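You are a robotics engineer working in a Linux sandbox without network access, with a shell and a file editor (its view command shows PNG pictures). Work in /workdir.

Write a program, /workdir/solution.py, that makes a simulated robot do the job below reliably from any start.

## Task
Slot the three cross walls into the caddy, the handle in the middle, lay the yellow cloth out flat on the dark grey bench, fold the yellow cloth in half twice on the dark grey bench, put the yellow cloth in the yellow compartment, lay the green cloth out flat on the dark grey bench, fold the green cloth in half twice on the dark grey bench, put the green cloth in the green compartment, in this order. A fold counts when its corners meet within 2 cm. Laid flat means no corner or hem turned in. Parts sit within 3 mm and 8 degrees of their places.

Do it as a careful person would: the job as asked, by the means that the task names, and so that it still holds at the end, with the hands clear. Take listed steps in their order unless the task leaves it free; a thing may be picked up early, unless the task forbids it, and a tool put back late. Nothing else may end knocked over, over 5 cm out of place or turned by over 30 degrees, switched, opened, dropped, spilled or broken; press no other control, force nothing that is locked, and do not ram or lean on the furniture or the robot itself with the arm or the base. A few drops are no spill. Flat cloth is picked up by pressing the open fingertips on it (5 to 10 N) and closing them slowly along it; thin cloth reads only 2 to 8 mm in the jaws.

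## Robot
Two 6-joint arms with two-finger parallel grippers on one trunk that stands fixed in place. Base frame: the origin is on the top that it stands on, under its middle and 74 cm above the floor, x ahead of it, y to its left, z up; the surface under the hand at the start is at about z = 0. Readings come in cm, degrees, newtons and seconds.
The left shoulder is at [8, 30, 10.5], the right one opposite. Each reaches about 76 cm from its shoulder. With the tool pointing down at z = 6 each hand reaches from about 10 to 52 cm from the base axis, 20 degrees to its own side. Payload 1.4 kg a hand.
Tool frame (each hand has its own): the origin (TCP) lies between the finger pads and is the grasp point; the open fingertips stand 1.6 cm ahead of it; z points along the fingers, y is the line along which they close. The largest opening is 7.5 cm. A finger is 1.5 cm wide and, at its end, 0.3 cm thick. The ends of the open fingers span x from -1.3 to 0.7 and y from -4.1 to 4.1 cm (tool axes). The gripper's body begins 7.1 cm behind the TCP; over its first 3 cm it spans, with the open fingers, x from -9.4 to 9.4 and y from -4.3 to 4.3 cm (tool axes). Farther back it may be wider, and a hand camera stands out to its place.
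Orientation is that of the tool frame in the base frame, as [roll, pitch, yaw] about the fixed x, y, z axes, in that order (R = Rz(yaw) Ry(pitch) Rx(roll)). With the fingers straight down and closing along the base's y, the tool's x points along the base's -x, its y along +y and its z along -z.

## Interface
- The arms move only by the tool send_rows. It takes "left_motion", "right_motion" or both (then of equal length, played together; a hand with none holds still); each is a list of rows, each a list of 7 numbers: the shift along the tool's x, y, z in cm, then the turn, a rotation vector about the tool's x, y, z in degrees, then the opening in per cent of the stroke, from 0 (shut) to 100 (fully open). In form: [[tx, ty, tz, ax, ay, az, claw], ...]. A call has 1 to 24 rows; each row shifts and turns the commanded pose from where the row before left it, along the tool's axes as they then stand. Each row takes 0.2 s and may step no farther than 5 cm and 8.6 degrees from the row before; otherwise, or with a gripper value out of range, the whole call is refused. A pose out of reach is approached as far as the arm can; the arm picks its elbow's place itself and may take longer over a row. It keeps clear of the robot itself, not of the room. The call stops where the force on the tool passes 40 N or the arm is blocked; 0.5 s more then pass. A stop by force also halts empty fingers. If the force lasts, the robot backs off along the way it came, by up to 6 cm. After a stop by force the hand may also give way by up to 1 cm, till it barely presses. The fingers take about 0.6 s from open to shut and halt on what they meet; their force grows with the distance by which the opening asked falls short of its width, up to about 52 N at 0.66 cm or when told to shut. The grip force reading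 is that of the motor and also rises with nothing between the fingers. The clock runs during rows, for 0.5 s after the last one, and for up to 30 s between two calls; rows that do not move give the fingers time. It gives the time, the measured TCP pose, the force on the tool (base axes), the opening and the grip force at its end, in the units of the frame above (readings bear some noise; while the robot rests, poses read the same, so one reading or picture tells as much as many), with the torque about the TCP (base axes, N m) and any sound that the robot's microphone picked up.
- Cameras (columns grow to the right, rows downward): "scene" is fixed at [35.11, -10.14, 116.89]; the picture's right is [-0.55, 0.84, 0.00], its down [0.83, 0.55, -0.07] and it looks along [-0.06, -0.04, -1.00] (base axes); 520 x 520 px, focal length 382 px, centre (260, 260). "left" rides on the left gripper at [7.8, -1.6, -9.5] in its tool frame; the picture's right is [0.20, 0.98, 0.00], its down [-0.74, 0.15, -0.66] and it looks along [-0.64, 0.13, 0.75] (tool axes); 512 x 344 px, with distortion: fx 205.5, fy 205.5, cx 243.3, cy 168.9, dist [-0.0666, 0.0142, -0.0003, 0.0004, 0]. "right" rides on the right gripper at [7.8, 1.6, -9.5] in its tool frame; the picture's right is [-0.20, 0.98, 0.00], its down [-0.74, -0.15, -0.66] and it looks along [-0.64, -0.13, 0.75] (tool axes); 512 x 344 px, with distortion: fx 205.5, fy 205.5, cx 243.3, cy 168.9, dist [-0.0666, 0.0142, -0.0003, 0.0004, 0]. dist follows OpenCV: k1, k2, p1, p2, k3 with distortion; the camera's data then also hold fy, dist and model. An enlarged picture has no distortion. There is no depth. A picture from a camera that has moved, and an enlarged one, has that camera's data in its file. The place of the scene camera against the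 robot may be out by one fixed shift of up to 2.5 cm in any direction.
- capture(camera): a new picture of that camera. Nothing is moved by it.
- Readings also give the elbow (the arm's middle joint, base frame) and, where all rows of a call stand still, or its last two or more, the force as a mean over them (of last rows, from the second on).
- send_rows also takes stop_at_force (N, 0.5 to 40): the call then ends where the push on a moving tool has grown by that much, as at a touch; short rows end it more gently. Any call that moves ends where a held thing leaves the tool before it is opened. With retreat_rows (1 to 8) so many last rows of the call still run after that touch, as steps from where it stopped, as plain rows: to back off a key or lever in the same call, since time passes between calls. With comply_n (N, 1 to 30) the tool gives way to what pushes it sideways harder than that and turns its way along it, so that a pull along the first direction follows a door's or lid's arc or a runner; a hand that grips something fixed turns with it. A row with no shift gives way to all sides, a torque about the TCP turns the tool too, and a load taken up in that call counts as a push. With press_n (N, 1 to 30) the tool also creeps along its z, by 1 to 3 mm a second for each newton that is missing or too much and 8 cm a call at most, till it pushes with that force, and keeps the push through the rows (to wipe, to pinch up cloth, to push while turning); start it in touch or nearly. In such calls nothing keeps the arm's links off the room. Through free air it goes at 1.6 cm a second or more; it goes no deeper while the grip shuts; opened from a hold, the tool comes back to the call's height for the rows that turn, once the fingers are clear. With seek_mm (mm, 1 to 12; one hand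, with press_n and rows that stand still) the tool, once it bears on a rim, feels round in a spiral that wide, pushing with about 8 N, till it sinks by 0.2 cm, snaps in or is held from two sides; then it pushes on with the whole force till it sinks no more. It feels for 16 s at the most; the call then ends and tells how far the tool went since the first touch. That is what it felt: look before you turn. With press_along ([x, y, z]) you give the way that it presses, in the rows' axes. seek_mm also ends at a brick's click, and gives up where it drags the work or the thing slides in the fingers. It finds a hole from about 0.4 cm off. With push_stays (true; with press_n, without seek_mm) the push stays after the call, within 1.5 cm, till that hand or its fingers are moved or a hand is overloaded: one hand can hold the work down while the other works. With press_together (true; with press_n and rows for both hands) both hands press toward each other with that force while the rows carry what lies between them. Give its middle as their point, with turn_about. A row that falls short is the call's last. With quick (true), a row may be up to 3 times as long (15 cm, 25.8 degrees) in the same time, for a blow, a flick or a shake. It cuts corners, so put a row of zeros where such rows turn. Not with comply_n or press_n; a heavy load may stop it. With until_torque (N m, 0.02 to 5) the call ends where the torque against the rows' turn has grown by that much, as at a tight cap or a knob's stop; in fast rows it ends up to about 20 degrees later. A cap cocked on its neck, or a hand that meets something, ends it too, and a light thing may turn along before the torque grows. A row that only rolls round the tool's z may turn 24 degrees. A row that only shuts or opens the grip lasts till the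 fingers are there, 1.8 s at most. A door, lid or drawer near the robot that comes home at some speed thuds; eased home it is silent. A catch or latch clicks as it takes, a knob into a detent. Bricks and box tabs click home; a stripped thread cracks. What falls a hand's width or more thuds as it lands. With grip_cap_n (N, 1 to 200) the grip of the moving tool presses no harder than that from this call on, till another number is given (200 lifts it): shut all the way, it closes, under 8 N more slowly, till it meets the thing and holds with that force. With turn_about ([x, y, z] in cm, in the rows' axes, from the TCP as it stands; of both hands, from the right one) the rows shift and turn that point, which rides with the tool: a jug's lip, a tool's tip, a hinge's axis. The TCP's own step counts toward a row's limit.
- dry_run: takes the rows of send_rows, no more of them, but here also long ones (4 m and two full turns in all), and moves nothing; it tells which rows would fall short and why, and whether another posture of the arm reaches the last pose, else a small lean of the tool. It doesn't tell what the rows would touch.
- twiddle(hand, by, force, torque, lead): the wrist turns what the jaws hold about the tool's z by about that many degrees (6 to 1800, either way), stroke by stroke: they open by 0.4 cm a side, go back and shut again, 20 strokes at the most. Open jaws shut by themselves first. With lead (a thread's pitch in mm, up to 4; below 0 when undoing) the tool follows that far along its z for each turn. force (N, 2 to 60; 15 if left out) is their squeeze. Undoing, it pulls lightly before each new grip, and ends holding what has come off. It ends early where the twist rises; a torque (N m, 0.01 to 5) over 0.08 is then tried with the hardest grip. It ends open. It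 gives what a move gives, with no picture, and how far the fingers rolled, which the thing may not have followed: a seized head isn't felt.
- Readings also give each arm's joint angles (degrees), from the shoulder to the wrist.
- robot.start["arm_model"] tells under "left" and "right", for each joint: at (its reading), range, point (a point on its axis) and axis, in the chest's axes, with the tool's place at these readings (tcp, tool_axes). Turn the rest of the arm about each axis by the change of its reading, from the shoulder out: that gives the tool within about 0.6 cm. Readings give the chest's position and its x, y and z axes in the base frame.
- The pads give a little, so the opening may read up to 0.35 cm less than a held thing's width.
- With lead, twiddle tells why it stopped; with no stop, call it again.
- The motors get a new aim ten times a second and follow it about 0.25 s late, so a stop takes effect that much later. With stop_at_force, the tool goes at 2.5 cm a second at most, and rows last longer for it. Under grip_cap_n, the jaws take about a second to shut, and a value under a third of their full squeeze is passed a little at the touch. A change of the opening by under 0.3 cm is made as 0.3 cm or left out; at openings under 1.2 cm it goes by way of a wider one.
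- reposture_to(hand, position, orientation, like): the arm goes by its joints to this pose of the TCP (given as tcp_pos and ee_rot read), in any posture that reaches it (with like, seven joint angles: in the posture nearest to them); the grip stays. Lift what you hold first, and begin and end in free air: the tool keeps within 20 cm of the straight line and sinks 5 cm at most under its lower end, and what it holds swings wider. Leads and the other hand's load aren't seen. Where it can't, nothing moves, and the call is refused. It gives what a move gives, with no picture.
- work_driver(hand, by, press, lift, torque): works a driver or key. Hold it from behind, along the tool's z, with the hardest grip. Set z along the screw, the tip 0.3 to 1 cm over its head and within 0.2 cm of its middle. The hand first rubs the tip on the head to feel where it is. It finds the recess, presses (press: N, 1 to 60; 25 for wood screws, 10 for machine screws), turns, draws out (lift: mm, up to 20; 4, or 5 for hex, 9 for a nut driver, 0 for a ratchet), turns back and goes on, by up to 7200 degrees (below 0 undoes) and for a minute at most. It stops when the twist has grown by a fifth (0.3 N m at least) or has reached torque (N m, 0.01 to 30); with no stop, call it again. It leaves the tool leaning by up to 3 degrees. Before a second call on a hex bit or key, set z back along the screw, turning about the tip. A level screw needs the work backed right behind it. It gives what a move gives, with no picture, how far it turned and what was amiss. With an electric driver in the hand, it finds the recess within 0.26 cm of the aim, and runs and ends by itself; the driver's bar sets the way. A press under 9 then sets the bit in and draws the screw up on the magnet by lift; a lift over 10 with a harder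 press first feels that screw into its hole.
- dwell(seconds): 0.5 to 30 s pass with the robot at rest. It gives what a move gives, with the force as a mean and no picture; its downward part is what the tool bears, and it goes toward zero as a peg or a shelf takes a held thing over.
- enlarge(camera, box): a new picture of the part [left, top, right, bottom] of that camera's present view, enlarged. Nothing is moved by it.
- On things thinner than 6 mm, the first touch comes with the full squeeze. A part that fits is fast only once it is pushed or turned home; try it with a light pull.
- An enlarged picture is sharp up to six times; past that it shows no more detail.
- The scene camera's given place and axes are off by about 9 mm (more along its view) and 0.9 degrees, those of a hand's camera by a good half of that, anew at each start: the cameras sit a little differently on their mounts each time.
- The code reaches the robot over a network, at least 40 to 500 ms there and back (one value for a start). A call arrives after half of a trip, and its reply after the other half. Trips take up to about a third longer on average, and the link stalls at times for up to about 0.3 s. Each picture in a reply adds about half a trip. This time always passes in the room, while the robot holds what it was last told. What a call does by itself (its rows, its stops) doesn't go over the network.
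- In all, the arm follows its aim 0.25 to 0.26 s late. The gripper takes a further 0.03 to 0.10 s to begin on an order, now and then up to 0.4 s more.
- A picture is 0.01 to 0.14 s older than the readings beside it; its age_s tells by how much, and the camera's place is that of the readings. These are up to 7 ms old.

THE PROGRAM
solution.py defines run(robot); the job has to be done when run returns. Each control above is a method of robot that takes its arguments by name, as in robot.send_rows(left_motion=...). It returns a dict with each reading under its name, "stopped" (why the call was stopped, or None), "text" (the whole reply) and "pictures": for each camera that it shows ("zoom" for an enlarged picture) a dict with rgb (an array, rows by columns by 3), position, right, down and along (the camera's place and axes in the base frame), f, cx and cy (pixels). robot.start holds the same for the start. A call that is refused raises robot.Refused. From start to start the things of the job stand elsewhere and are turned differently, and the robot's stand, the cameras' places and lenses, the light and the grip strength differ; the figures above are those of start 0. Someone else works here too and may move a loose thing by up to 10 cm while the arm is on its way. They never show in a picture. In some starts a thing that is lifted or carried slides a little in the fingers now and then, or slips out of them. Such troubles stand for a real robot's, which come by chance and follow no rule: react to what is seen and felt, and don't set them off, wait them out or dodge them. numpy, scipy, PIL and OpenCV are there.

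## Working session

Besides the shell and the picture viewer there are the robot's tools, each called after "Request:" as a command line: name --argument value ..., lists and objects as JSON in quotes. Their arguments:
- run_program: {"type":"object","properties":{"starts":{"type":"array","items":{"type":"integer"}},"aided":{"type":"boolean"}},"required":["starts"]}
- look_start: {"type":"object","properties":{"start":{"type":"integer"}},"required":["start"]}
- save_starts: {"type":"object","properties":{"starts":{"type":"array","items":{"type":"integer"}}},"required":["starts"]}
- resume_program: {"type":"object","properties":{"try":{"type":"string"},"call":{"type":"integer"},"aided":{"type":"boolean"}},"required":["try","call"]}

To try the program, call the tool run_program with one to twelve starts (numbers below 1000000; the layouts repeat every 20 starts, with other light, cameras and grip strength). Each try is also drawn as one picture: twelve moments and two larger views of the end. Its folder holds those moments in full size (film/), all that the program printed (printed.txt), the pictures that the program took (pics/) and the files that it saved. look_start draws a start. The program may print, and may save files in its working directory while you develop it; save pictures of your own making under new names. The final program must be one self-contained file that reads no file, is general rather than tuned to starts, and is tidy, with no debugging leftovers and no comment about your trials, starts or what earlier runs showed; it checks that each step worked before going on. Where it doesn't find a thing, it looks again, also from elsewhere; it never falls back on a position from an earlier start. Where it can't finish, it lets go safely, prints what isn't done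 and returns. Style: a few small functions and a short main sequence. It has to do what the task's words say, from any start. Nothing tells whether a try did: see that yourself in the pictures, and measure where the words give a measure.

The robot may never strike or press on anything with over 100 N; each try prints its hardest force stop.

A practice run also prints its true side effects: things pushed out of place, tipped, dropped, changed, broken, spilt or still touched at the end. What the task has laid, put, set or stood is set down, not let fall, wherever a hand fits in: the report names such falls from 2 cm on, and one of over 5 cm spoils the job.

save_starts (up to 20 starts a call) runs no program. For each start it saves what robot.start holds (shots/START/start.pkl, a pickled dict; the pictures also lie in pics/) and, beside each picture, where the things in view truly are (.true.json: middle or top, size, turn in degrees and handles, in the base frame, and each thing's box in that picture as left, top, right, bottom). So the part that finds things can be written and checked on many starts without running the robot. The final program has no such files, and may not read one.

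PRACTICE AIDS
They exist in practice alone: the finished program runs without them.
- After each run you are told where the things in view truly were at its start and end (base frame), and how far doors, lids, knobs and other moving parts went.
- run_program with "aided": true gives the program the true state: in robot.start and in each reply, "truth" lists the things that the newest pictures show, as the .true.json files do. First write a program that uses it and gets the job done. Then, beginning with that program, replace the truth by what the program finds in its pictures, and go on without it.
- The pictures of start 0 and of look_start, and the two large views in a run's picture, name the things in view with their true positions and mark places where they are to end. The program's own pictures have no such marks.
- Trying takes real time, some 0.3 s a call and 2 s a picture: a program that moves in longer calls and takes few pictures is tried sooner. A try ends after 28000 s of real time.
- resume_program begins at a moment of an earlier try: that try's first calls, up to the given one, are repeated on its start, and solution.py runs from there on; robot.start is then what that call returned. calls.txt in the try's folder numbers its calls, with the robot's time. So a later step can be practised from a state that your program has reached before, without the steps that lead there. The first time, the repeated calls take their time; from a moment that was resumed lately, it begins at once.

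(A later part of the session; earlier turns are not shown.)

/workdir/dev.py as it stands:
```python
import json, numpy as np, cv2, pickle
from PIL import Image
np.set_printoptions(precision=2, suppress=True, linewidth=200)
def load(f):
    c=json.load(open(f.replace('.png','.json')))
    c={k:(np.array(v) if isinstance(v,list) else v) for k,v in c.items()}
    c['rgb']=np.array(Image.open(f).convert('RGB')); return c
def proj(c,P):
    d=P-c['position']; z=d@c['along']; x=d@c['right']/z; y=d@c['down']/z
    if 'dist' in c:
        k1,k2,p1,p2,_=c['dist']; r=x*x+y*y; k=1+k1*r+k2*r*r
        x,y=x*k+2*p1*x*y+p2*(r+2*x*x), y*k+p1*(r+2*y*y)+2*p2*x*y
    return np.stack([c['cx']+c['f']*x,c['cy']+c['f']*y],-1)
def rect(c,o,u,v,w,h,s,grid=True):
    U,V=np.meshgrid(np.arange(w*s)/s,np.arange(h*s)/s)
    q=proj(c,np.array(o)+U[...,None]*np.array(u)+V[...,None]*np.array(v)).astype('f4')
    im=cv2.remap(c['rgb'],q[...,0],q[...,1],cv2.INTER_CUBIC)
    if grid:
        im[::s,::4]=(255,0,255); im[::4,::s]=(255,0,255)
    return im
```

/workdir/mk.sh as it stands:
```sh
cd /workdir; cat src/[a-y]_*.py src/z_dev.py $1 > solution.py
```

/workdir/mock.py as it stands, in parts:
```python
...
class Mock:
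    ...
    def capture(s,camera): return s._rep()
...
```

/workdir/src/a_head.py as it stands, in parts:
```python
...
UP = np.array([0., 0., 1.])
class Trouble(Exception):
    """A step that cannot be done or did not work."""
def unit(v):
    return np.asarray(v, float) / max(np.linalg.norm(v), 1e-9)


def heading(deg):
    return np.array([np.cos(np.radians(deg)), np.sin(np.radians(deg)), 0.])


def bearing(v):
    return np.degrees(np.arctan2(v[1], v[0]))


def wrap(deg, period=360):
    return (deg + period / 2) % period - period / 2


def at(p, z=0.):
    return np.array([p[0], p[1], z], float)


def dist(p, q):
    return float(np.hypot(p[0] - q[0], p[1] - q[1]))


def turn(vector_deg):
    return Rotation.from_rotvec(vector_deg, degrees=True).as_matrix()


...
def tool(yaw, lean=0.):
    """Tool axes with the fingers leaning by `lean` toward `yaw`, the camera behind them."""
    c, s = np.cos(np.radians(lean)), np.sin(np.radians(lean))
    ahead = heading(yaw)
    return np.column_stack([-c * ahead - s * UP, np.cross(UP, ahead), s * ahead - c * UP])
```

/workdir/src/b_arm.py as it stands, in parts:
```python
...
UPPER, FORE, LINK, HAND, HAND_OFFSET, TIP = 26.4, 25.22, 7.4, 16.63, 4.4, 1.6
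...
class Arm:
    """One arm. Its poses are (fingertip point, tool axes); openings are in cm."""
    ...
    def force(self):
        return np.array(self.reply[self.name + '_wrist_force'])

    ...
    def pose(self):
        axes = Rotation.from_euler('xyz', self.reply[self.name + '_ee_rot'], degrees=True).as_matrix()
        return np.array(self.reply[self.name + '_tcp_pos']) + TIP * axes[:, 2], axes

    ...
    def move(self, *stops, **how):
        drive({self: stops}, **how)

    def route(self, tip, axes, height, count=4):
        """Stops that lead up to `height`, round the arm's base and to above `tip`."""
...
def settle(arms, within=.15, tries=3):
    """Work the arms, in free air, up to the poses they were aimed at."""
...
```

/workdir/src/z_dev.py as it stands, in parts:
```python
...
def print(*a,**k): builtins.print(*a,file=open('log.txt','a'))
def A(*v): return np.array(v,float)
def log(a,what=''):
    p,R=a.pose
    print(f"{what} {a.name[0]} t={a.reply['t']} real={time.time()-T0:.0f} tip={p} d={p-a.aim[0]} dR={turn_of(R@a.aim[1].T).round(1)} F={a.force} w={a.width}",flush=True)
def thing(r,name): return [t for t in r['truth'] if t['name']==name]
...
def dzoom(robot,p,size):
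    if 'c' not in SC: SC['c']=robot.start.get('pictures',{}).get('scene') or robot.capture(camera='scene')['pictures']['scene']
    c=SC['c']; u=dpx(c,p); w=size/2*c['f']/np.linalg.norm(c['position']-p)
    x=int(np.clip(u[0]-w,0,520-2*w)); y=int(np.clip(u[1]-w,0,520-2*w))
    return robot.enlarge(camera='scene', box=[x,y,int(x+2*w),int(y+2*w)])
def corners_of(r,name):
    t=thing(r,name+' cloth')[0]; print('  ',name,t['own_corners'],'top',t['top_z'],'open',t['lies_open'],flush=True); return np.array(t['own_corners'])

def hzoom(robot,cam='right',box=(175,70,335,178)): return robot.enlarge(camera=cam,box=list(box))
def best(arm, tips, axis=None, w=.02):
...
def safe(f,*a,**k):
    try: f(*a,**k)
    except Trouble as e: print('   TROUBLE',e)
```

View /workdir/v/m.png

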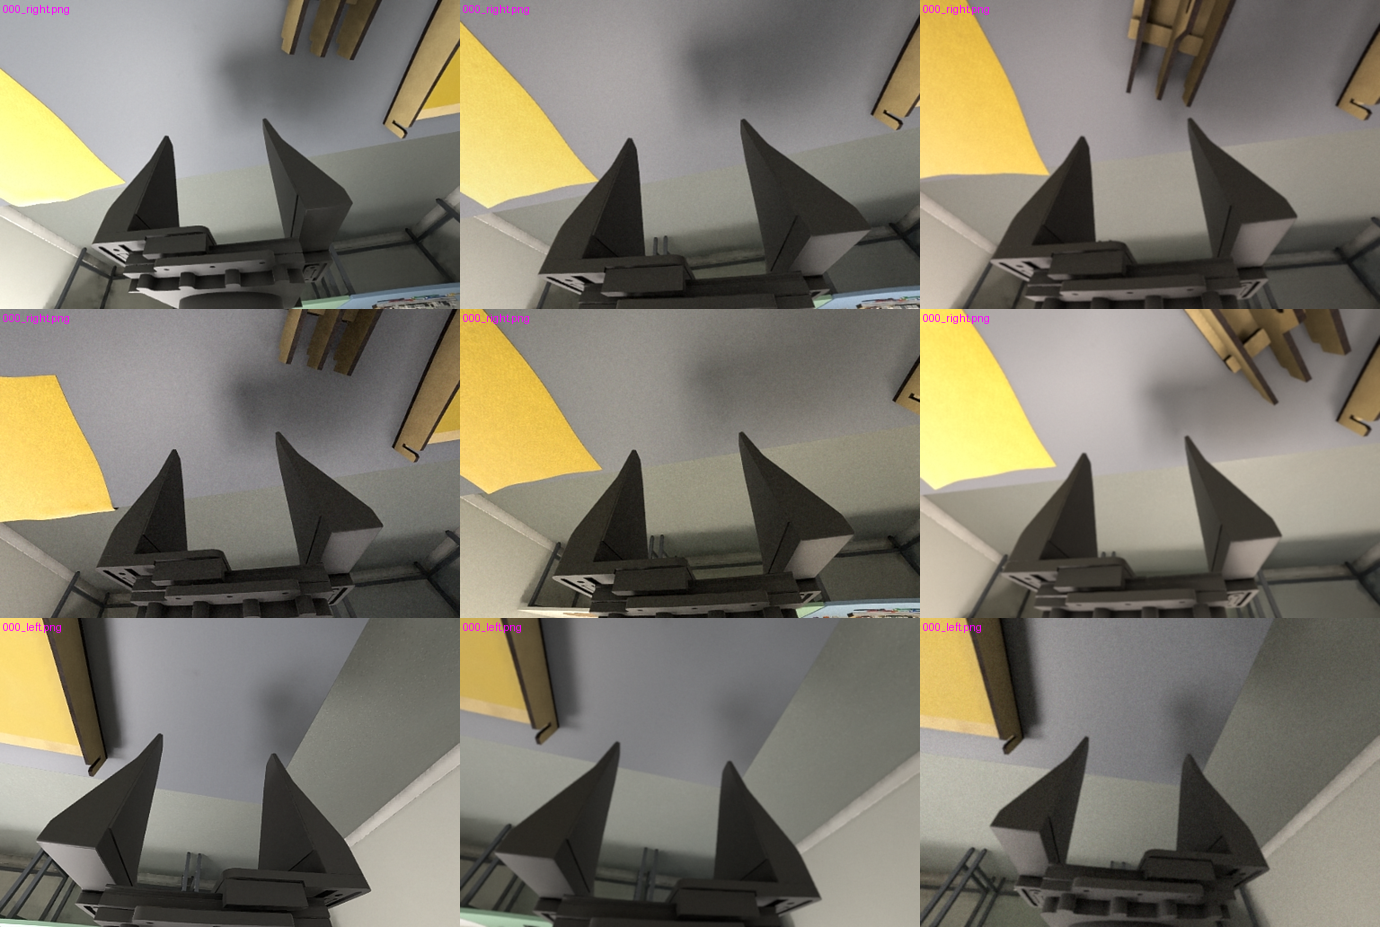

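```bash
cd /workdir; cat > t2.py <<'E'
from dev import *
from scipy.spatial.transform import Rotation as Rot
ims=[]
for n in range(20):
    s=pickle.load(open(f'shots/{n}/start.pkl','rb'))
    for h in ('right','left'):
        c={k:(np.array(v) if isinstance(v,list) else v) for k,v in s['pictures'][h].items()}
        R=Rot.from_euler('xyz',s[h+'_ee_rot'],degrees=True).as_matrix(); p=np.array(s[h+'_tcp_pos'])
        if n<6: print(n,h,(c['position']-p)@R,c['along']@R,c['f'],c['fy'],c['cx'],c['cy'],c['dist'])
        for y in (-3.9,3.9):
            u=proj(c,p+R@np.array([0,y,1.6]))
            M=np.array([[6,0,100-6*u[0]],[0,6,100-6*u[1]]])
            im=cv2.warpAffine(c['rgb'],M,(200,260),flags=cv2.INTER_CUBIC)
            cv2.circle(im,(100,100),3,(255,0,255),-1)
            if n<6: ims.append(im)
Image.fromarray(np.vstack([np.hstack(ims[i:i+8]) for i in range(0,24,8)])).save('v/m.png')
E
python3 t2.py
```

```text
0 right [ 7.75  1.63 -9.43] [-0.64 -0.13  0.75] 205.5 205.5 243.3 168.9 [-0.07  0.01 -0.    0.    0.  ]
0 left [ 7.85 -1.67 -9.55] [-0.64  0.13  0.75] 205.5 205.5 243.3 168.9 [-0.07  0.01 -0.    0.    0.  ]
1 right [ 7.78  1.63 -9.46] [-0.64 -0.13  0.75] 205.5 205.5 243.3 168.9 [-0.07  0.01 -0.    0.    0.  ]
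1 left [ 7.74 -1.65 -9.54] [-0.64  0.14  0.75] 205.5 205.5 243.3 168.9 [-0.07  0.01 -0.    0.    0.  ]
2 right [ 7.78  1.57 -9.48] [-0.64 -0.13  0.75] 205.5 205.5 243.3 168.9 [-0.07  0.01 -0.    0.    0.  ]
2 left [ 7.74 -1.56 -9.54] [-0.64  0.13  0.76] 205.5 205.5 243.3 168.9 [-0.07  0.01 -0.    0.    0.  ]
3 right [ 7.81  1.63 -9.43] [-0.64 -0.14  0.75] 205.5 205.5 243.3 168.9 [-0.07  0.01 -0.    0.    0.  ]
3 left [ 7.59 -1.62 -9.41] [-0.64  0.13  0.75] 205.5 205.5 243.3 168.9 [-0.07  0.01 -0.    0.    0.  ]
4 right [ 7.79  1.59 -9.42] [-0.64 -0.13  0.75] 205.5 205.5 243.3 168.9 [-0.07  0.01 -0.    0.    0.  ]
4 left [ 7.85 -1.54 -9.5 ] [-0.64  0.13  0.75] 205.5 205.5 243.3 168.9 [-0.07  0.01 -0.    0.    0.  ]
5 right [ 7.77  1.59 -9.41] [-0.64 -0.13  0.75] 205.5 205.5 243.3 168.9 [-0.07  0.01 -0.    0.    0.  ]
5 left [ 7.85 -1.61 -9.53] [-0.64  0.13  0.75] 205.5 205.5 243.3 168.9 [-0.07  0.01 -0.    0.    0.  ]
```

View /workdir/v/m.png

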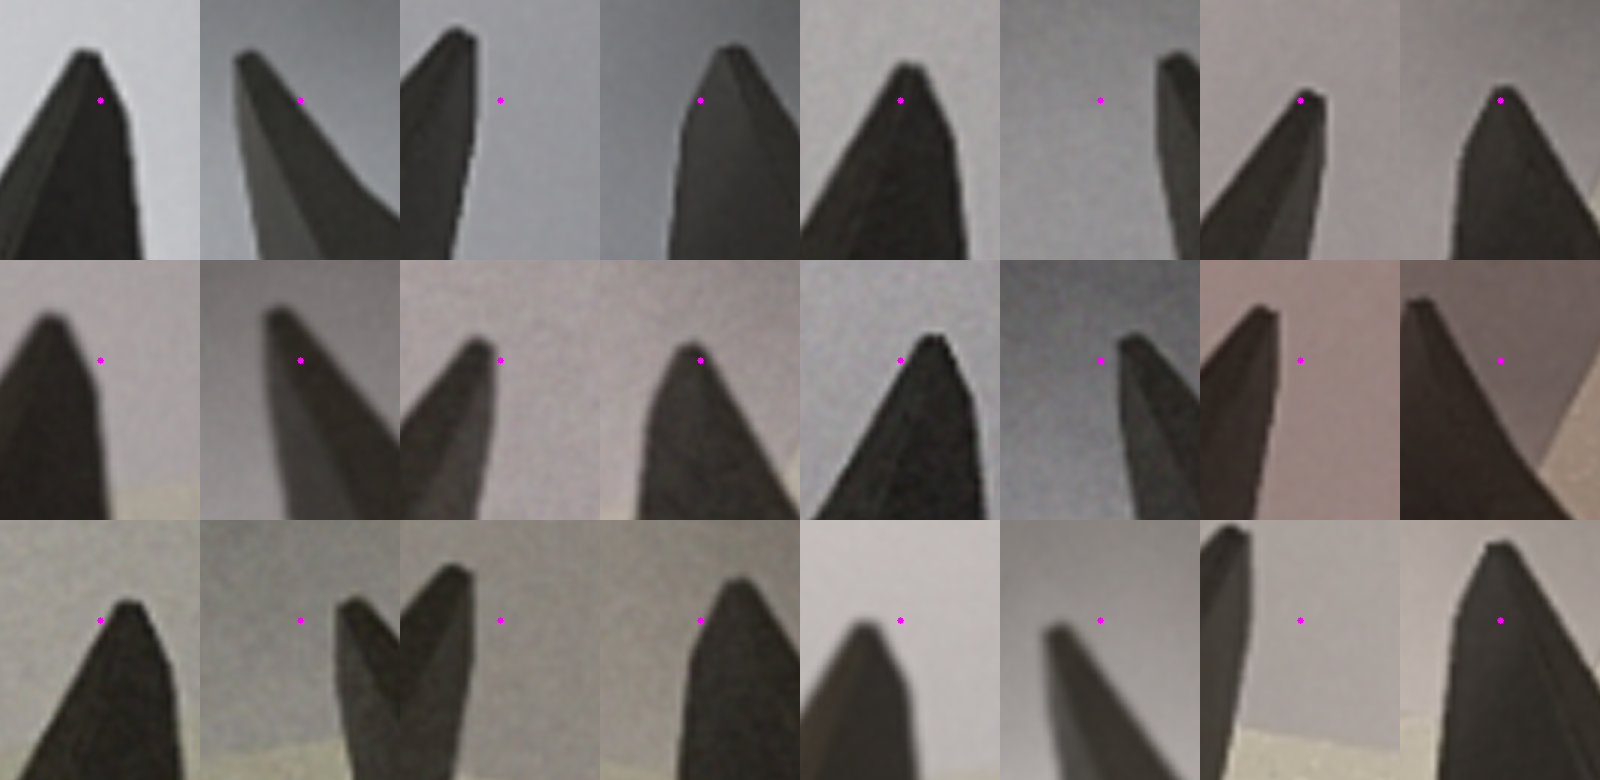

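```bash
cd /workdir; cat > src/c_view.py <<'E'


# ---------------------------------------------------------------- cameras

FINGER_END = np.array([[.5, -3.9, TIP], [.5, 3.9, TIP]])


class View:
    """A picture and its camera."""

    def __init__(self, picture):
        self.rgb = np.ascontiguousarray(picture['rgb'], np.uint8)
        self.origin = np.array(picture['position'], float)
        self.axes = Rotation.from_matrix(np.column_stack([picture[k] for k in ('right', 'down', 'along')])).as_matrix()
        self.focal = np.array([picture['f'], picture.get('fy', picture['f'])], float)
        self.centre = np.array([picture['cx'], picture['cy']], float) - .5
        self.lens = np.array(picture.get('dist', np.zeros(5)), float)
        self.size = np.array(self.rgb.shape[1::-1])

    def bend(self, q):
        """Lens distortion of normalised picture points."""
        k1, k2, p1, p2, k3 = self.lens
        x, y = q[..., 0], q[..., 1]
        r = np.minimum(x * x + y * y, 4)
        k = 1 + r * (k1 + r * (k2 + r * k3))
        return np.stack([x * k + 2 * p1 * x * y + p2 * (r + 2 * x * x), y * k + p1 * (r + 2 * y * y) + 2 * p2 * x * y], -1)

    def pixels(self, points):
        local = (np.asarray(points) - self.origin) @ self.axes
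        return self.centre + self.focal * self.bend(local[..., :2] / np.maximum(local[..., 2:], 1e-3))

    def rays(self, pixels):
        goal = q = (np.asarray(pixels) - self.centre) / self.focal
        for _ in range(12):
            q = q + goal - self.bend(q)
        return np.concatenate([q, np.ones_like(q[..., :1])], -1) @ self.axes.T

    def ground(self, pixels, z=0.):
        rays = self.rays(pixels)
        return self.origin + rays * (z - self.origin[2]) / rays[..., 2:]

    def holds(self, pixels, border=1):
        return ((pixels >= border) & (pixels <= self.size - 1 - border)).all(-1)

    def sample(self, points, image=None):
        """The colours (or the values of `image`) seen at a two-dimensional array of points."""
        pixels = np.clip(self.pixels(points), -9, 9999).astype(np.float32)
        return cv2.remap(self.rgb if image is None else image, pixels[..., 0], pixels[..., 1], cv2.INTER_LINEAR)


def finger_apex(view, guess):
    """The pixel of the dark fingertip that stands up near `guess`."""
    scale, reach = 4, 30
    patch = cv2.warpAffine(view.rgb.max(-1), np.c_[scale * np.eye(2), scale * (reach - guess)],
                           (2 * scale * reach,) * 2, flags=cv2.INTER_CUBIC)
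    patch = cv2.GaussianBlur(patch.astype(np.float32), (0, 0), 2)
    dark, light = np.percentile(patch[-60:], 12), np.percentile(patch[:120], 30)
    for _ in range(2):
        labels, count = ndimage.label(patch < (dark + light) / 2)
        rows, columns = np.nonzero(labels == 1 + np.argmax(np.bincount(labels[-1], minlength=count + 2)[1:]))
        if len(rows) < 500 or rows.min() < 20 or light < 1.3 * dark:
            raise Trouble('a fingertip is not clearly seen')
        top, middle = rows.min(), int(columns[rows < rows.min() + 5].mean())
        light = np.median(patch[top - 16:top - 8, max(middle - 10, 0):middle + 10])
    return np.array([columns[rows < top + 5].mean(), top]) / scale + guess - reach


def mount_error(view, tcp, axes):
    """How far a hand camera sits from its given place (tool axes), from the tips of the open fingers."""
    ends = tcp + FINGER_END @ axes.T
    seen = np.array([finger_apex(view, guess) for guess in view.pixels(ends)])
    fit = optimize.least_squares(lambda shift: (view.pixels(ends - axes @ shift) - seen).ravel(), np.zeros(3))
    if abs(fit.fun).max() > 2 or np.linalg.norm(fit.x) > 2.2:
        raise Trouble('the fingertips are not where they belong in the picture')
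    return fit.x
E
cat > lib.py <<'E'
import glob
exec(''.join(open(f).read() for f in sorted(glob.glob('/workdir/src/[a-y]_*.py'))))
import json, pickle
from PIL import Image
np.set_printoptions(precision=2, suppress=True, linewidth=200)
def loadv(f):
    c=json.load(open(f.replace('.png','.json'))); c['rgb']=np.array(Image.open(f).convert('RGB')); return View(c)
def start(n): return pickle.load(open(f'/workdir/shots/{n}/start.pkl','rb'))
def truth(n): return json.load(open(f'/workdir/shots/{n}/pics/000_scene.true.json'))['things']
def save(im,f='v/m.png'): Image.fromarray(np.clip(im,0,255).astype('u1')).save(f)
E
cat > t2.py <<'E'
from lib import *
E=[]
for n in range(20):
    s=start(n)
    for h in ('right','left'):
        R=Rotation.from_euler('xyz',s[h+'_ee_rot'],degrees=True).as_matrix(); p=np.array(s[h+'_tcp_pos'])
        v=View(s['pictures'][h])
        ends=p+FINGER_END@R.T
        try:
            seen = np.array([finger_apex(v, g) for g in v.pixels(ends)])
            fit = optimize.least_squares(lambda shift: (v.pixels(ends - R @ shift) - seen).ravel(), np.zeros(3))
            print(n,h,fit.x,fit.fun[1],s[h+'_gripper_width']); E.append(fit.x)
        except Trouble as e: print(n,h,e)
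E=np.array(E); print(E.mean(0),E.std(0),E[::2].mean(0),E[1::2].mean(0))
E
python3 t2.py
```

```text
0 right [ 0.43  0.32 -0.91] -0.15274828885563352 7.5
0 left [-0.75  0.26  0.76] -0.15178970275363213 7.5
1 right [-0.38 -0.63  0.72] 0.17998485328121205 7.5
1 left [ 0.43 -0.09 -0.1 ] -0.2966146912362717 7.5
2 right [-0.27  0.2   0.18] 0.16928963516664908 7.5
2 left [0.24 0.19 0.12] 0.16281919751816076 7.5
3 right [ 0.4  -0.44 -0.16] 0.02058330184127044 7.5
3 left [ 0.67  0.66 -1.16] -0.27939788343138616 7.5
4 right [ 0.2  -0.55  0.25] 0.19890124382473573 7.51
4 left [-0.71  0.22  0.96] -0.2758744267700024 7.51
5 right [0.52 0.39 0.  ] 0.08655528464399254 7.5
5 left [-0.79  0.57  0.48] -0.01012158341930558 7.5
6 right [ 0.03 -0.07 -0.43] 0.38816157452646394 7.5
6 left [-0.15  0.24 -0.02] 0.31484321766723156 7.5
7 right [ 0.31  0.18 -0.29] 0.11784932716318508 7.5
7 left [-0.05  0.34  0.91] 0.16168879217730137 7.5
8 right [-0.2  -0.22  0.21] -0.748167650295926 7.5
8 left [-0.71  0.26  1.41] 0.26857715229635915 7.5
9 right [-0.85 -0.39  0.48] -0.2936252180811323 7.52
9 left [-0.22  0.15  0.33] -0.19258263827964583 7.52
10 right [ 0.14 -0.08 -0.18] 0.08360920064089328 7.5
10 left [-0.48 -0.11  0.96] -0.21750407971899222 7.5
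11 right [-0.61 -0.29  0.02] 0.3000088912725971 7.5
11 left [-0.06  0.04  0.65] -0.34301776247457383 7.5
12 right [-0.76  0.3   0.42] -0.1289115423432463 7.5
12 left [ 0.16  0.1  -0.36] -0.2583000449558881 7.5
13 right [-0.26  0.1  -0.05] -0.017969078597445787 7.5
13 left [-0.41 -0.15 -0.05] 0.4788351978157408 7.5
14 right [-0.    0.5  -0.86] -0.4174300263794919 7.5
14 left [ 0.17  0.34 -0.2 ] -0.3193962594454831 7.5
15 right [-0.21  0.25  0.35] 0.14500982286702424 7.5
15 left [0.16 0.14 0.25] -0.2890071737179767 7.5
16 right [-0.04  0.08 -0.02] 0.023597830580456503 7.5
16 left [-0.69  0.14  1.53] 0.3019140591635221 7.5
17 right [-0.07  0.13  0.28] -0.6560433818040678 7.51
17 left [-1.18 -0.02  0.55] -0.044304687555964506 7.51
18 right [-0.19  0.75 -0.13] 0.18359755999836125 7.49
18 left [-0.64  0.16  0.37] -0.03560986754413875 7.49
19 right [-0.19  0.06  0.63] -0.29599071160919266 7.5
19 left [-0.03  0.62  0.06] -0.1202023575118858 7.5
[-0.18  0.12  0.2 ] [0.43 0.31 0.56] [-0.1   0.03  0.02] [-0.25  0.2   0.37]
```

```bash
cd /workdir; sed -i 's/\[\[.5, -3.9, TIP\], \[.5, 3.9, TIP\]\]/[[.5, -3.95, TIP], [.5, 3.95, TIP]]/' src/c_view.py
cat > e6.py <<'E'
def rollM(a):
    R=a.pose[1]; ax=unit(np.cross(UP,R[:,1])); return float(np.array(a.reply[a.name+'_moment'])@ax), float(np.degrees(np.arcsin(R[2,1])))
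def run(robot):
    a=Arm(robot,'right')
    C=corners_of(robot.start,'green'); corners_of(robot.start,'yellow')
    for p,yaw,lean in ((A(26,-40,0),-25,0),(A(46,-32,0),60,15)):
        R=tool(yaw,lean)
        a.move(*a.route(at(p,4),R,10),(at(p,2),R,4.5)); settle([a])
        a.move((at(p,-.3+.03*lean),),step=1); log(a,'down')
        for roll in (0,1,2,4,2,0,-2,-4,-2,0):
            a.move((None,turn(roll*heading(yaw))@R))
            print('roll',roll,'M %.2f read %.1f'%rollM(a),'z %.2f'%a.pose[0][2],a.force)
        a.move((at(p,6),))
    c=C.mean(0); p=at(c); yaw=bearing(p-a.base); R=tool(yaw,5)
    a.move(*a.route(at(p,4),R,10),(at(p,2),R,7.5)); settle([a])
    a.move((at(p,-.1),),step=1); log(a,'down'); print(rollM(a))
    q=p+A(0,8,0)
    a.move((at(q,-.1),),step=1.5); log(a,'slid')
    corners_of(dzoom(robot,c,70),'green')
    a.move((at(q,-.1),tool(yaw+45,5)),spin=4); log(a,'turned')
    corners_of(dzoom(robot,c,70),'green')
    a.move((at(p,-.1),R),step=1.5,spin=4); log(a,'back')
    a.move((at(p,8),))
    r=dzoom(robot,c,70); corners_of(r,'green'); corners_of(r,'yellow')
E
bash mk.sh e6.py; python3 mock.py 2 && rm -f log.txt
```

```text
(no output)
```

Request:
run_program --starts '[2,5,7]' --aided true

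```text
start 2: the program ran to its end; ended at 60 s after 47 calls; force stops 0; side effects: none; picture: runs/011_start2/film.png
truly, at the start (base frame, cm): end wall middle [29.9, -26.4, 2.3], turned 157.0 degrees; handle wall middle [31.1, -23.4, 3.6], turned 157.0 degrees; end wall middle [32.3, -20.5, 2.3], turned 157.0 degrees; yellow cloth middle [36.7, -59.3, 0.1], its own corners [[49.9, -75.1, 0.1], [52.5, -47.1, 0.1], [24.3, -44.0, 0.1], [21.7, -72.0, 0.3]], 100% lying open; dark grey bench top [13.5, -29.0, 0.0], turned 90.0 degrees; yellow compartment top [35.4, 5.5, 0.5], turned 90.0 degrees; green cloth middle [6.9, -61.0, 0.0], its own corners [[19.7, -77.2, 0.1], [23.0, -49.2, 0.1], [-5.1, -45.4, 0.1], [-8.4, -73.4, 0.1]], 100% lying open; green compartment top [16.6, 5.5, 0.5], turned 90.0 degrees; wall rest middle [31.1, -23.4, 0.8], turned 67.0 degrees; cloth caddy middle [26.0, 5.5, 2.0], turned 90.0 degrees
truly, at the end (base frame, cm): end wall middle [29.9, -26.4, 2.3], turned 157.0 degrees; handle wall middle [31.1, -23.4, 3.6], turned 157.0 degrees; end wall middle [32.3, -20.5, 2.3], turned 157.0 degrees; yellow cloth middle [36.7, -59.3, 0.1], its own corners [[49.9, -75.1, 0.1], [52.5, -47.1, 0.1], [24.3, -44.1, 0.1], [21.7, -72.0, 0.3]], 100% lying open; dark grey bench top [13.5, -29.0, 0.0], turned 90.0 degrees; yellow compartment top [35.4, 5.5, 0.5], turned 90.0 degrees; green cloth middle [6.8, -61.1, 0.1], its own corners [[16.3, -78.8, 0.1], [24.5, -52.7, 0.1], [-1.5, -43.6, 0.1], [-10.5, -70.2, 0.1]], 100% lying open; green compartment top [16.6, 5.5, 0.5], turned 90.0 degrees; cloth caddy middle [26.0, 5.5, 2.0], turned 90.0 degrees; wall rest middle [31.1, -23.4, 0.8], turned 67.0 degrees

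start 5: the program ran to its end; ended at 59 s after 46 calls; force stops 0; side effects: none; picture: runs/011_start5/film.png
truly, at the start (base frame, cm): end wall middle [32.7, -21.4, 2.3], turned -143.0 degrees; handle wall middle [30.7, -18.9, 3.6], turned -143.0 degrees; end wall middle [28.8, -16.3, 2.3], turned -143.0 degrees; yellow cloth middle [34.2, -58.8, 0.0], its own corners [[49.8, -72.3, 0.1], [47.8, -44.3, 0.1], [19.5, -45.8, 0.1], [21.5, -73.8, 0.1]], 100% lying open; dark grey bench top [13.5, -29.0, 0.0], turned 90.0 degrees; yellow compartment top [35.4, 5.5, 0.5], turned 90.0 degrees; green cloth middle [7.6, -63.2, 0.1], its own corners [[24.2, -75.3, 0.1], [19.9, -47.5, 0.2], [-8.2, -51.5, 0.1], [-3.8, -79.3, 0.1]], 100% lying open; green compartment top [16.6, 5.5, 0.5], turned 90.0 degrees; wall rest middle [30.7, -18.9, 0.8], turned 127.0 degrees; cloth caddy middle [26.0, 5.5, 2.0], turned 90.0 degrees
truly, at the end (base frame, cm): end wall middle [32.7, -21.4, 2.3], turned -143.0 degrees; handle wall middle [30.7, -18.9, 3.6], turned -143.0 degrees; end wall middle [28.8, -16.3, 2.3], turned -143.0 degrees; yellow cloth middle [34.2, -58.8, 0.0], its own corners [[49.8, -72.3, 0.1], [47.8, -44.3, 0.1], [19.6, -45.7, 0.1], [21.5, -73.8, 0.1]], 100% lying open; dark grey bench top [13.5, -29.0, 0.0], turned 90.0 degrees; yellow compartment top [35.4, 5.5, 0.5], turned 90.0 degrees; green cloth middle [7.5, -62.1, 0.1], its own corners [[23.8, -74.3, 0.1], [19.6, -47.0, 0.1], [-7.5, -49.7, 0.1], [-4.2, -77.6, 0.1]], 100% lying open; green compartment top [16.6, 5.5, 0.5], turned 90.0 degrees; cloth caddy middle [26.0, 5.5, 2.0], turned 90.0 degrees

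start 7: the program ran to its end; ended at 62 s after 45 calls; force stops 0; side effects: none; picture: runs/011_start7/film.png
truly, at the start (base frame, cm): end wall middle [27.3, -17.7, 2.3], turned -145.0 degrees; handle wall middle [25.5, -15.1, 3.6], turned -145.0 degrees; end wall middle [23.7, -12.5, 2.3], turned -145.0 degrees; yellow cloth middle [35.9, -66.9, 0.1], its own corners [[48.9, -82.9, 0.1], [51.8, -54.9, 0.1], [23.7, -51.5, 0.1], [20.8, -79.5, 0.3]], 100% lying open; dark grey bench top [13.5, -29.0, 0.0], turned 90.0 degrees; yellow compartment top [35.4, 5.5, 0.5], turned 90.0 degrees; green cloth middle [10.4, -60.7, 0.1], its own corners [[24.0, -76.2, 0.1], [25.9, -48.1, 0.1], [-2.4, -45.8, 0.1], [-4.2, -73.8, 0.1]], 100% lying open; green compartment top [16.6, 5.5, 0.5], turned 90.0 degrees; wall rest middle [25.5, -15.1, 0.8], turned 125.0 degrees; cloth caddy middle [26.0, 5.5, 2.0], turned 90.0 degrees
truly, at the end (base frame, cm): end wall middle [27.3, -17.7, 2.3], turned -145.0 degrees; handle wall middle [25.5, -15.1, 3.6], turned -145.0 degrees; end wall middle [23.7, -12.5, 2.3], turned -145.0 degrees; yellow cloth middle [35.9, -66.9, 0.1], its own corners [[48.9, -82.9, 0.1], [51.8, -54.9, 0.1], [23.7, -51.5, 0.1], [20.8, -79.5, 0.3]], 100% lying open; dark grey bench top [13.5, -29.0, 0.0], turned 90.0 degrees; yellow compartment top [35.4, 5.5, 0.5], turned 90.0 degrees; green cloth middle [9.9, -59.7, 0.1], its own corners [[22.2, -76.1, 0.3], [25.9, -48.3, 0.1], [-1.9, -44.6, 0.1], [-5.8, -71.2, 0.1]], 100% lying open; green compartment top [16.6, 5.5, 0.5], turned 90.0 degrees; cloth caddy middle [26.0, 5.5, 2.0], turned 90.0 degrees
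```

```bash
cd /workdir; ls -la --time-style=full-iso runs/*/log.txt | tail -3; for d in $(ls -d runs/* | tail -3); do echo $d; cat $d/log.txt; done
```

```text
-rw-r--r-- 1 agent agent 2336 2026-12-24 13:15:21.408136379 +0000 runs/011_start2/log.txt
-rw-r--r-- 1 agent agent 2352 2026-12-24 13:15:21.758005601 +0000 runs/011_start5/log.txt
-rw-r--r-- 1 agent agent 2333 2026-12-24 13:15:22.849372424 +0000 runs/011_start7/log.txt
runs/011_start2
   green [[19.7, -77.2, 0.1], [23.0, -49.2, 0.1], [-5.1, -45.4, 0.1], [-8.4, -73.4, 0.1]] top 0.2 open 1.0
   yellow [[49.9, -75.1, 0.1], [52.5, -47.1, 0.1], [24.3, -44.0, 0.1], [21.7, -72.0, 0.3]] top 0.3 open 1.0
down r t=8.8 real=6 tip=[ 25.67 -39.81  -0.03] d=[-0.33  0.19  0.27] dR=[ 0.3  0.7 -0. ] F=[-0.1 -1.1  7. ] w=4.55
roll 0 M -0.20 read -0.0 z -0.03 [ 0.6 -1.2  7.7]
roll 1 M 0.22 read 0.6 z -0.02 [0.3 2.2 8. ]
roll 2 M 0.32 read 1.6 z 0.03 [0.6 2.3 9. ]
roll 4 M 0.12 read 3.6 z 0.15 [-1.   2.9  5.7]
roll 2 M -0.03 read 2.5 z 0.12 [ 0.3 -1.   1.3]
roll 0 M -0.14 read 0.2 z 0.01 [ 2.8 -1.7  4.9]
roll -2 M -0.15 read -1.4 z 0.06 [ 1.6 -1.3  5.7]
roll -4 M -0.27 read -3.3 z 0.11 [ 0.4 -1.3  8.5]
roll -2 M -0.07 read -2.3 z 0.10 [ 2.  -0.9  2.3]
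roll 0 M 0.02 read -0.2 z 0.06 [1.3 0.4 0.9]
down r t=28.7 real=20 tip=[ 45.79 -32.12   0.48] d=[-0.21 -0.12  0.33] dR=[ 0.   0.  -0.1] F=[1.1 1.1 1.2] w=4.55
roll 0 M -0.07 read -0.6 z 0.49 [0.  0.3 1.8]
roll 1 M 0.05 read 0.2 z 0.20 [-3.9  0.5 -0.9]
roll 2 M 0.04 read 1.4 z 0.42 [-4.7  2.  -0.1]
roll 4 M 0.00 read 3.4 z 0.42 [-4.4  0.4 -1.1]
roll 2 M 0.02 read 2.7 z 0.37 [ 3.1 -1.5  3.9]
roll 0 M 0.00 read 0.5 z 0.33 [ 4.5 -0.9  2.1]
roll -2 M -0.14 read -1.5 z 0.34 [ 4.1 -1.   3.7]
roll -4 M -0.18 read -3.4 z 0.42 [ 3.9 -0.1  3.5]
roll -2 M 0.05 read -3.0 z 0.46 [-5.   1.3 -1.2]
roll 0 M 0.06 read -1.0 z 0.31 [-3.8  1.1  0. ]
down r t=50.6 real=33 tip=[  7.24 -61.06   0.66] d=[-0.06  0.24  0.76] dR=[ 0.2  0.  -0.1] F=[-0.1 -0.4  9.4] w=7.5
(0.12668472796227323, -7.156248033292914e-15)
slid r t=52.5 real=36 tip=[  7.3  -54.69   0.66] d=[-0.   -1.39  0.76] dR=[-3.4 -0.1  0. ] F=[-1.9 -3.6  6.8] w=7.5
   green [[19.7, -70.8, 0.1], [23.0, -43.0, 0.1], [-5.2, -39.3, 0.1], [-8.1, -67.2, 0.1]] top 0.2 open 1.0
turned r t=55.7 real=42 tip=[  6.66 -52.56   0.52] d=[-0.64  0.74  0.62] dR=[ 1.1  1.9 -1.8] F=[-0.4 -1.4  6.5] w=7.47
   green [[22.5, -67.3, 0.1], [20.4, -39.8, 0.1], [-7.3, -41.8, 0.1], [-5.4, -69.4, 0.1]] top 0.2 open 1.0
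back r t=58.8 real=49 tip=[  7.15 -60.27   0.6 ] d=[-0.15  1.03  0.7 ] dR=[1.6 0.4 1.2] F=[0.9 4.4 4.5] w=7.5
   green [[16.3, -78.8, 0.1], [24.5, -52.7, 0.1], [-1.5, -43.6, 0.1], [-10.5, -70.2, 0.1]] top 0.8 open 1.0
   yellow [[49.9, -75.1, 0.1], [52.5, -47.1, 0.1], [24.3, -44.1, 0.1], [21.7, -72.0, 0.3]] top 0.3 open 1.0
runs/011_start5
   green [[24.2, -75.3, 0.1], [19.9, -47.5, 0.2], [-8.2, -51.5, 0.1], [-3.8, -79.3, 0.1]] top 0.3 open 1.0
   yellow [[49.8, -72.3, 0.1], [47.8, -44.3, 0.1], [19.5, -45.8, 0.1], [21.5, -73.8, 0.1]] top 0.2 open 1.0
down r t=7.6 real=5 tip=[ 25.72 -39.83  -0.03] d=[-0.28  0.17  0.27] dR=[ 0.3  0.5 -0.2] F=[-0.7 -1.4  6.2] w=4.52
roll 0 M -0.14 read -0.0 z -0.03 [ 0.  -1.5  5.6]
roll 1 M 0.00 read 0.3 z -0.04 [-0.3  0.7  2.7]
roll 2 M 0.13 read 1.4 z -0.06 [-0.1  0.3  6.5]
roll 4 M 0.18 read 2.9 z 0.01 [-1.5  2.1  5. ]
roll 2 M -0.05 read 2.4 z 0.02 [-0.6 -1.5  1.2]
roll 0 M -0.16 read 0.6 z -0.04 [ 0.7 -1.5  4. ]
roll -2 M -0.16 read -1.4 z 0.04 [ 0.3 -1.5  4.8]
roll -4 M -0.25 read -3.0 z 0.05 [ 1.5 -1.5  7.8]
roll -2 M -0.08 read -2.5 z 0.11 [ 3.7 -0.5  4.2]
roll 0 M 0.03 read -0.4 z 0.03 [1.9 0.5 0.2]
down r t=27.7 real=18 tip=[ 45.93 -32.05   0.41] d=[-0.07 -0.05  0.26] dR=[-0.1 -0.2 -0.1] F=[ 0.9 -0.1  1.3] w=4.54
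roll 0 M 0.00 read -0.7 z 0.39 [-0.2 -0.9  2.5]
roll 1 M 0.10 read -0.3 z 0.30 [-4.   0.2  1.3]
roll 2 M 0.04 read 1.2 z 0.36 [-3.9  0.9  0.1]
roll 4 M 0.07 read 3.3 z 0.43 [-4.3  0.9  0.4]
roll 2 M 0.04 read 2.1 z 0.47 [ 3.6 -1.1  4.5]
roll 0 M -0.02 read -0.0 z 0.44 [4.  0.6 3.7]
roll -2 M -0.13 read -1.8 z 0.43 [ 4.5 -1.3  3.7]
roll -4 M -0.12 read -4.0 z 0.54 [ 3.  -0.7  4.1]
roll -2 M 0.06 read -3.2 z 0.51 [-4.5  0.7 -1.9]
roll 0 M 0.02 read -0.9 z 0.32 [-3.8  0.8 -0.8]
down r t=49.5 real=31 tip=[  7.98 -63.18   0.5 ] d=[-0.05  0.22  0.6 ] dR=[0.2 0.  0.2] F=[-1.1 -1.   7.3] w=7.44
(-0.24788894845820753, -7.156248033292914e-15)
slid r t=51.4 real=35 tip=[  8.01 -56.2    0.45] d=[-0.02 -0.8   0.55] dR=[-1.9 -0.4 -0.1] F=[-0.2 -3.5  4.7] w=7.45
   green [[25.9, -66.9, 0.1], [18.3, -39.9, 0.1], [-9.1, -47.7, 0.1], [-0.8, -74.4, 0.1]] top 0.3 open 1.0
turned r t=54.6 real=42 tip=[  7.51 -54.92   0.35] d=[-0.52  0.48  0.45] dR=[ 1.1  1.3 -1.3] F=[ 1.  -2.4  3.4] w=7.45
   green [[27.0, -62.8, 0.1], [15.2, -37.6, 0.1], [-10.1, -49.0, 0.1], [1.3, -74.2, 0.1]] top 0.3 open 1.0
back r t=57.8 real=50 tip=[  8.06 -62.54   0.41] d=[0.04 0.86 0.51] dR=[ 1.3 -0.4  1.2] F=[-0.4  4.9  2.5] w=7.45
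   green [[23.8, -74.3, 0.1], [19.6, -47.0, 0.1], [-7.5, -49.7, 0.1], [-4.2, -77.6, 0.1]] top 0.3 open 1.0
   yellow [[49.8, -72.3, 0.1], [47.8, -44.3, 0.1], [19.6, -45.7, 0.1], [21.5, -73.8, 0.1]] top 0.2 open 1.0
runs/011_start7
   green [[24.0, -76.2, 0.1], [25.9, -48.1, 0.1], [-2.4, -45.8, 0.1], [-4.2, -73.8, 0.1]] top 0.2 open 1.0
   yellow [[48.9, -82.9, 0.1], [51.8, -54.9, 0.1], [23.7, -51.5, 0.1], [20.8, -79.5, 0.3]] top 0.3 open 1.0
down r t=9.3 real=6 tip=[ 25.59 -39.8    0.01] d=[-0.41  0.2   0.31] dR=[0.4 0.8 0. ] F=[0.  0.2 5.9] w=4.52
roll 0 M 0.16 read 0.0 z 0.01 [0.4 0.2 6.3]
roll 1 M 0.25 read 0.3 z -0.01 [ 0.9  1.4 10.1]
roll 2 M 0.26 read 1.5 z 0.02 [-0.9  1.9  7.9]
roll 4 M 0.17 read 3.3 z 0.07 [-2.2  1.9  4.6]
roll 2 M -0.03 read 2.5 z 0.10 [-0.1 -0.2  1.2]
roll 0 M -0.02 read 0.3 z 0.05 [ 0.6 -0.6  2.7]
roll -2 M -0.06 read -1.6 z -0.02 [ 0.5 -1.4  0.5]
roll -4 M -0.30 read -3.4 z -0.03 [ 0.9 -2.4  7.6]
roll -2 M 0.01 read -2.6 z 0.01 [ 3.4 -0.2  2.5]
roll 0 M 0.18 read -0.6 z 0.03 [1.  0.6 5.6]
down r t=29.5 real=19 tip=[ 45.64 -32.01   0.38] d=[-0.36 -0.01  0.23] dR=[-0.   0.1  0.1] F=[-0.1 -1.1  1. ] w=4.52
roll 0 M 0.08 read -0.4 z 0.32 [-2.8 -0.2  2.2]
roll 1 M 0.08 read 0.3 z 0.34 [-4.8  0.8  0.8]
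roll 2 M 0.04 read 1.5 z 0.39 [-4.7  1.  -0.5]
roll 4 M 0.03 read 3.4 z 0.44 [-4.7  1.1 -1.4]
roll 2 M 0.06 read 2.6 z 0.49 [ 4.6 -0.6  3.4]
roll 0 M -0.03 read 0.3 z 0.44 [ 4.2 -1.4  3. ]
roll -2 M 0.02 read -1.5 z 0.40 [ 3.7 -1.1  3.4]
roll -4 M -0.08 read -3.6 z 0.38 [ 4.5 -1.4  2.9]
roll -2 M 0.03 read -3.5 z 0.71 [-4.   0.5 -0.8]
roll 0 M 0.03 read -1.0 z 0.34 [-4.   0.8  0. ]
down r t=51.4 real=33 tip=[ 10.74 -60.79   0.65] d=[-0.09  0.19  0.75] dR=[0.1 0.1 0.1] F=[-0.5 -1.6  8.8] w=7.5
(0.252616296155056, -0.09963452925002783)
slid r t=53.2 real=37 tip=[ 10.65 -54.32   0.6 ] d=[-0.17 -1.34  0.7 ] dR=[-2.9  0.7  0.5] F=[ 0.3 -4.   6.5] w=7.5
   green [[21.2, -72.0, 0.2], [27.2, -44.8, 0.1], [-0.5, -38.6, 0.1], [-5.7, -65.9, 0.1]] top 0.3 open 1.0
turned r t=56.6 real=43 tip=[ 10.07 -52.19   0.65] d=[-0.76  0.78  0.75] dR=[ 1.1  2.3 -2. ] F=[-0.2 -1.4  7.2] w=7.5
   green [[21.5, -72.1, 0.2], [27.0, -44.6, 0.1], [-0.5, -39.1, 0.1], [-5.8, -65.9, 0.1]] top 0.3 open 1.0
back r t=60.1 real=50 tip=[ 10.49 -60.12   0.59] d=[-0.33  0.85  0.69] dR=[ 1.3  1.1 -0. ] F=[-0.3  4.8  3.9] w=7.5
   green [[22.2, -76.1, 0.3], [25.9, -48.3, 0.1], [-1.9, -44.6, 0.1], [-5.8, -71.2, 0.1]] top 1.5 open 1.0
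   yellow [[48.9, -82.9, 0.1], [51.8, -54.9, 0.1], [23.7, -51.5, 0.1], [20.8, -79.5, 0.3]] top 0.3 open 1.0
```

```bash
cd /workdir; cat > e7.py <<'E'
def mask_of(view,colour):
    r,g,b=cv2.GaussianBlur(view.rgb,(0,0),.8).astype(np.float32).transpose(2,0,1)
    if colour=='yellow': return (((np.minimum(r,g)-b)/(np.maximum(r,g)+20)>.2)&(r>.9*g)).astype(np.float32)
    return ((g-np.maximum(r,b))/(g+20)>.09).astype(np.float32)
def hlook(a):
    r=a.robot.capture(camera=a.name); a.reply={**a.reply,**r}
    v=View(r['pictures'][a.name]); v.origin+=a.pose[1]@a.fix; return v
def calib(a):
    v=View(a.robot.start['pictures'][a.name]); s=a.robot.start
    a.fix=mount_error(v,np.array(s[a.name+'_tcp_pos']),Rotation.from_euler('xyz',s[a.name+'_ee_rot'],degrees=True).as_matrix())
def corner_near(v,colour,guess,out,z):
    g=np.arange(-5,5,.05); P=at(guess,z)+g[:,None,None]*A(1,0,0)+g[None,:,None]*A(0,1,0)
    m=v.sample(P,mask_of(v,colour))>.5
    if m.sum()<200: raise Trouble('no cloth')
    Q=P[m]; s=Q@out; return Q[s>s.max()-.12].mean(0)+.1*out
def rollM(a):
    R=a.pose[1]; ax=unit(np.cross(UP,R[:,1])); return float(np.array(a.reply[a.name+'_moment'])@ax)
def shut(a,w0,gs):
    ws=list(np.arange(w0-gs,1.25,-gs))+[0]
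    rows=[[0,0,.011*(-1)**i,0,0,0,float(100*w/7.5)] for i,w in enumerate(ws)]
    rows+=[[0,0,0 if len(ws)%2==0 else -.011,0,0,0,0]]
    a.opening=0
    safe(send,{a:rows})
def tcorners(a,name): 
    t=thing(a.reply,name+' cloth'); return (np.array(t[0]['own_corners']),t[0]['top_z']) if t else (None,None)
def trial(a,rng,name,C,k):
    c=at(C[k]); u=unit(at(C[(k+1)%4])-c); v=unit(at(C[k-1])-c); n=unit(u+v)
    mode=rng.choice(['edge','edge','diag','cross']); w0=rng.choice([3,4,5.5]); ins=rng.choice([.5,1.1]); b=rng.choice([1,2.]); depth=rng.choice([.6,1.3]); gs=rng.choice([.35,1.]); lev=rng.choice([0,1])
    if rng.random()<.5: u,v=v,u
    if mode=='edge': axis=u; off=(ins+w0/2)*u+b*v
    if mode=='diag': axis=n; off=(ins+.9+w0/2)*n
    if mode=='cross': axis=np.cross(UP,n); off=(w0/2+.7+1.41*ins)*n
    p=c+off
    try: yaw,leans=best(a,[p],bearing(axis),.05)
    except ValueError: return
    lean=leans[0]
    if abs(wrap(yaw+90-bearing(axis),180))>12 or lean>30: return
    R=tool(yaw,lean); zc=max(0,.03*(dist(p,a.base)-20))+.012*lean
    a.move(*a.route(at(p,zc+2),R,7)[:-1],(at(p,zc+2),R,w0)); settle([a],tries=2)
    c1=corner_near(hlook(a),name,c,-n,zc); p=c1+off
    a.move((at(p,zc+.8),)); settle([a],tries=2)
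    t0=a.reply['t']
    a.move((at(p,zc-.6),),step=1)
    z=a.pose[0][2]; a.move((at(p,z-depth),))
    Ms=[round(rollM(a),2)]; roll=0; step=1.2
    if lev:
        for i in range(4):
            if abs(Ms[-1])<.005*w0*a.force[2]*.5: break
            if i and Ms[-1]*Ms[-2]<0: step/=2
            roll-=np.sign(Ms[-1])*step
            a.move((None,turn(roll*heading(yaw))@R)); Ms.append(round(rollM(a),2))
    F=a.force[2]; tip=a.pose[0]; hlook(a)
    t1=a.reply['t']; shut(a,w0,gs); w=a.width; t2=a.reply['t']; drift=(a.pose[0]-tip)@axis
    hzoom(a.robot,box=(145,60,365,208))
    safe(a.move,(at(p,z+6),R),step=1.5); hlook(a); D,top=tcorners(a,name); wl=a.width
    safe(a.move,(at(p,z+.6),),step=1.5); safe(a.move,(None,None,w0+.5),(at(p,z+5),),step=1.5); hlook(a); E,top2=tcorners(a,name)
    print(f"TRIAL {name[0]} {mode} w0={w0} ins={ins} b={b} depth={depth} gs={gs} lev={lev} lean={lean} r={dist(p,a.base):.0f} zc={z-zc:.2f} F={F} Ms={Ms} dc={dist(c1,c):.1f} drift={drift:.2f} w={w} wl={wl} top={top} cz={D[k][2]} held={int(top>4)} after={top2} moved={(E[k]-C[k])@n:.1f},{E[k][2]} ts={t2-t1:.1f} t={a.reply['t']}")
def run(robot):
    a=Arm(robot,'right'); calib(a)
    rng=np.random.default_rng(int(abs(robot.start['pictures']['scene']['position'][0])*1000))
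    for name in ('green','yellow'):
      for k in range(4):
        for attempt in range(6):
            if attempt==0:
                a.reply={**a.reply,**robot.capture(camera='scene')}
                C,top=tcorners(a,name); O,_=tcorners(a,'green' if name=='yellow' else 'yellow')
                edge=thing(a.reply,'dark grey bench')[0]['top'][0]+36.5
            if C[k][0]>edge-1 or dist(C[k],a.base)>54 or dist(C[k],a.base)<17 or cv2.pointPolygonTest(O[:,:2].astype('f4'),tuple(C[k][:2]),True)>-2: break
            t=a.reply['t']
            try: trial(a,rng,name,C,k)
            except Trouble as e: print('TROUBLE',e); safe(a.move,(at(a.aim[0],6),None,5))
            if a.reply['t']>t: break
E
bash mk.sh e7.py; python3 mock.py 2; cat log.txt; rm -f log.txt
```

```text
TROUBLE no cloth
TROUBLE no cloth
TROUBLE no cloth
TRIAL y cross w0=5.5 ins=1.1 b=1.0 depth=0.6 gs=1.0 lev=0 lean=0 r=31 zc=-1.33 F=-0.6 Ms=[-0.02] dc=4.3 drift=0.00 w=0.2 wl=0.2 top=0.3 cz=0.1 held=0 after=0.3 moved=0.0,0.1 ts=2.0 t=46.4
```

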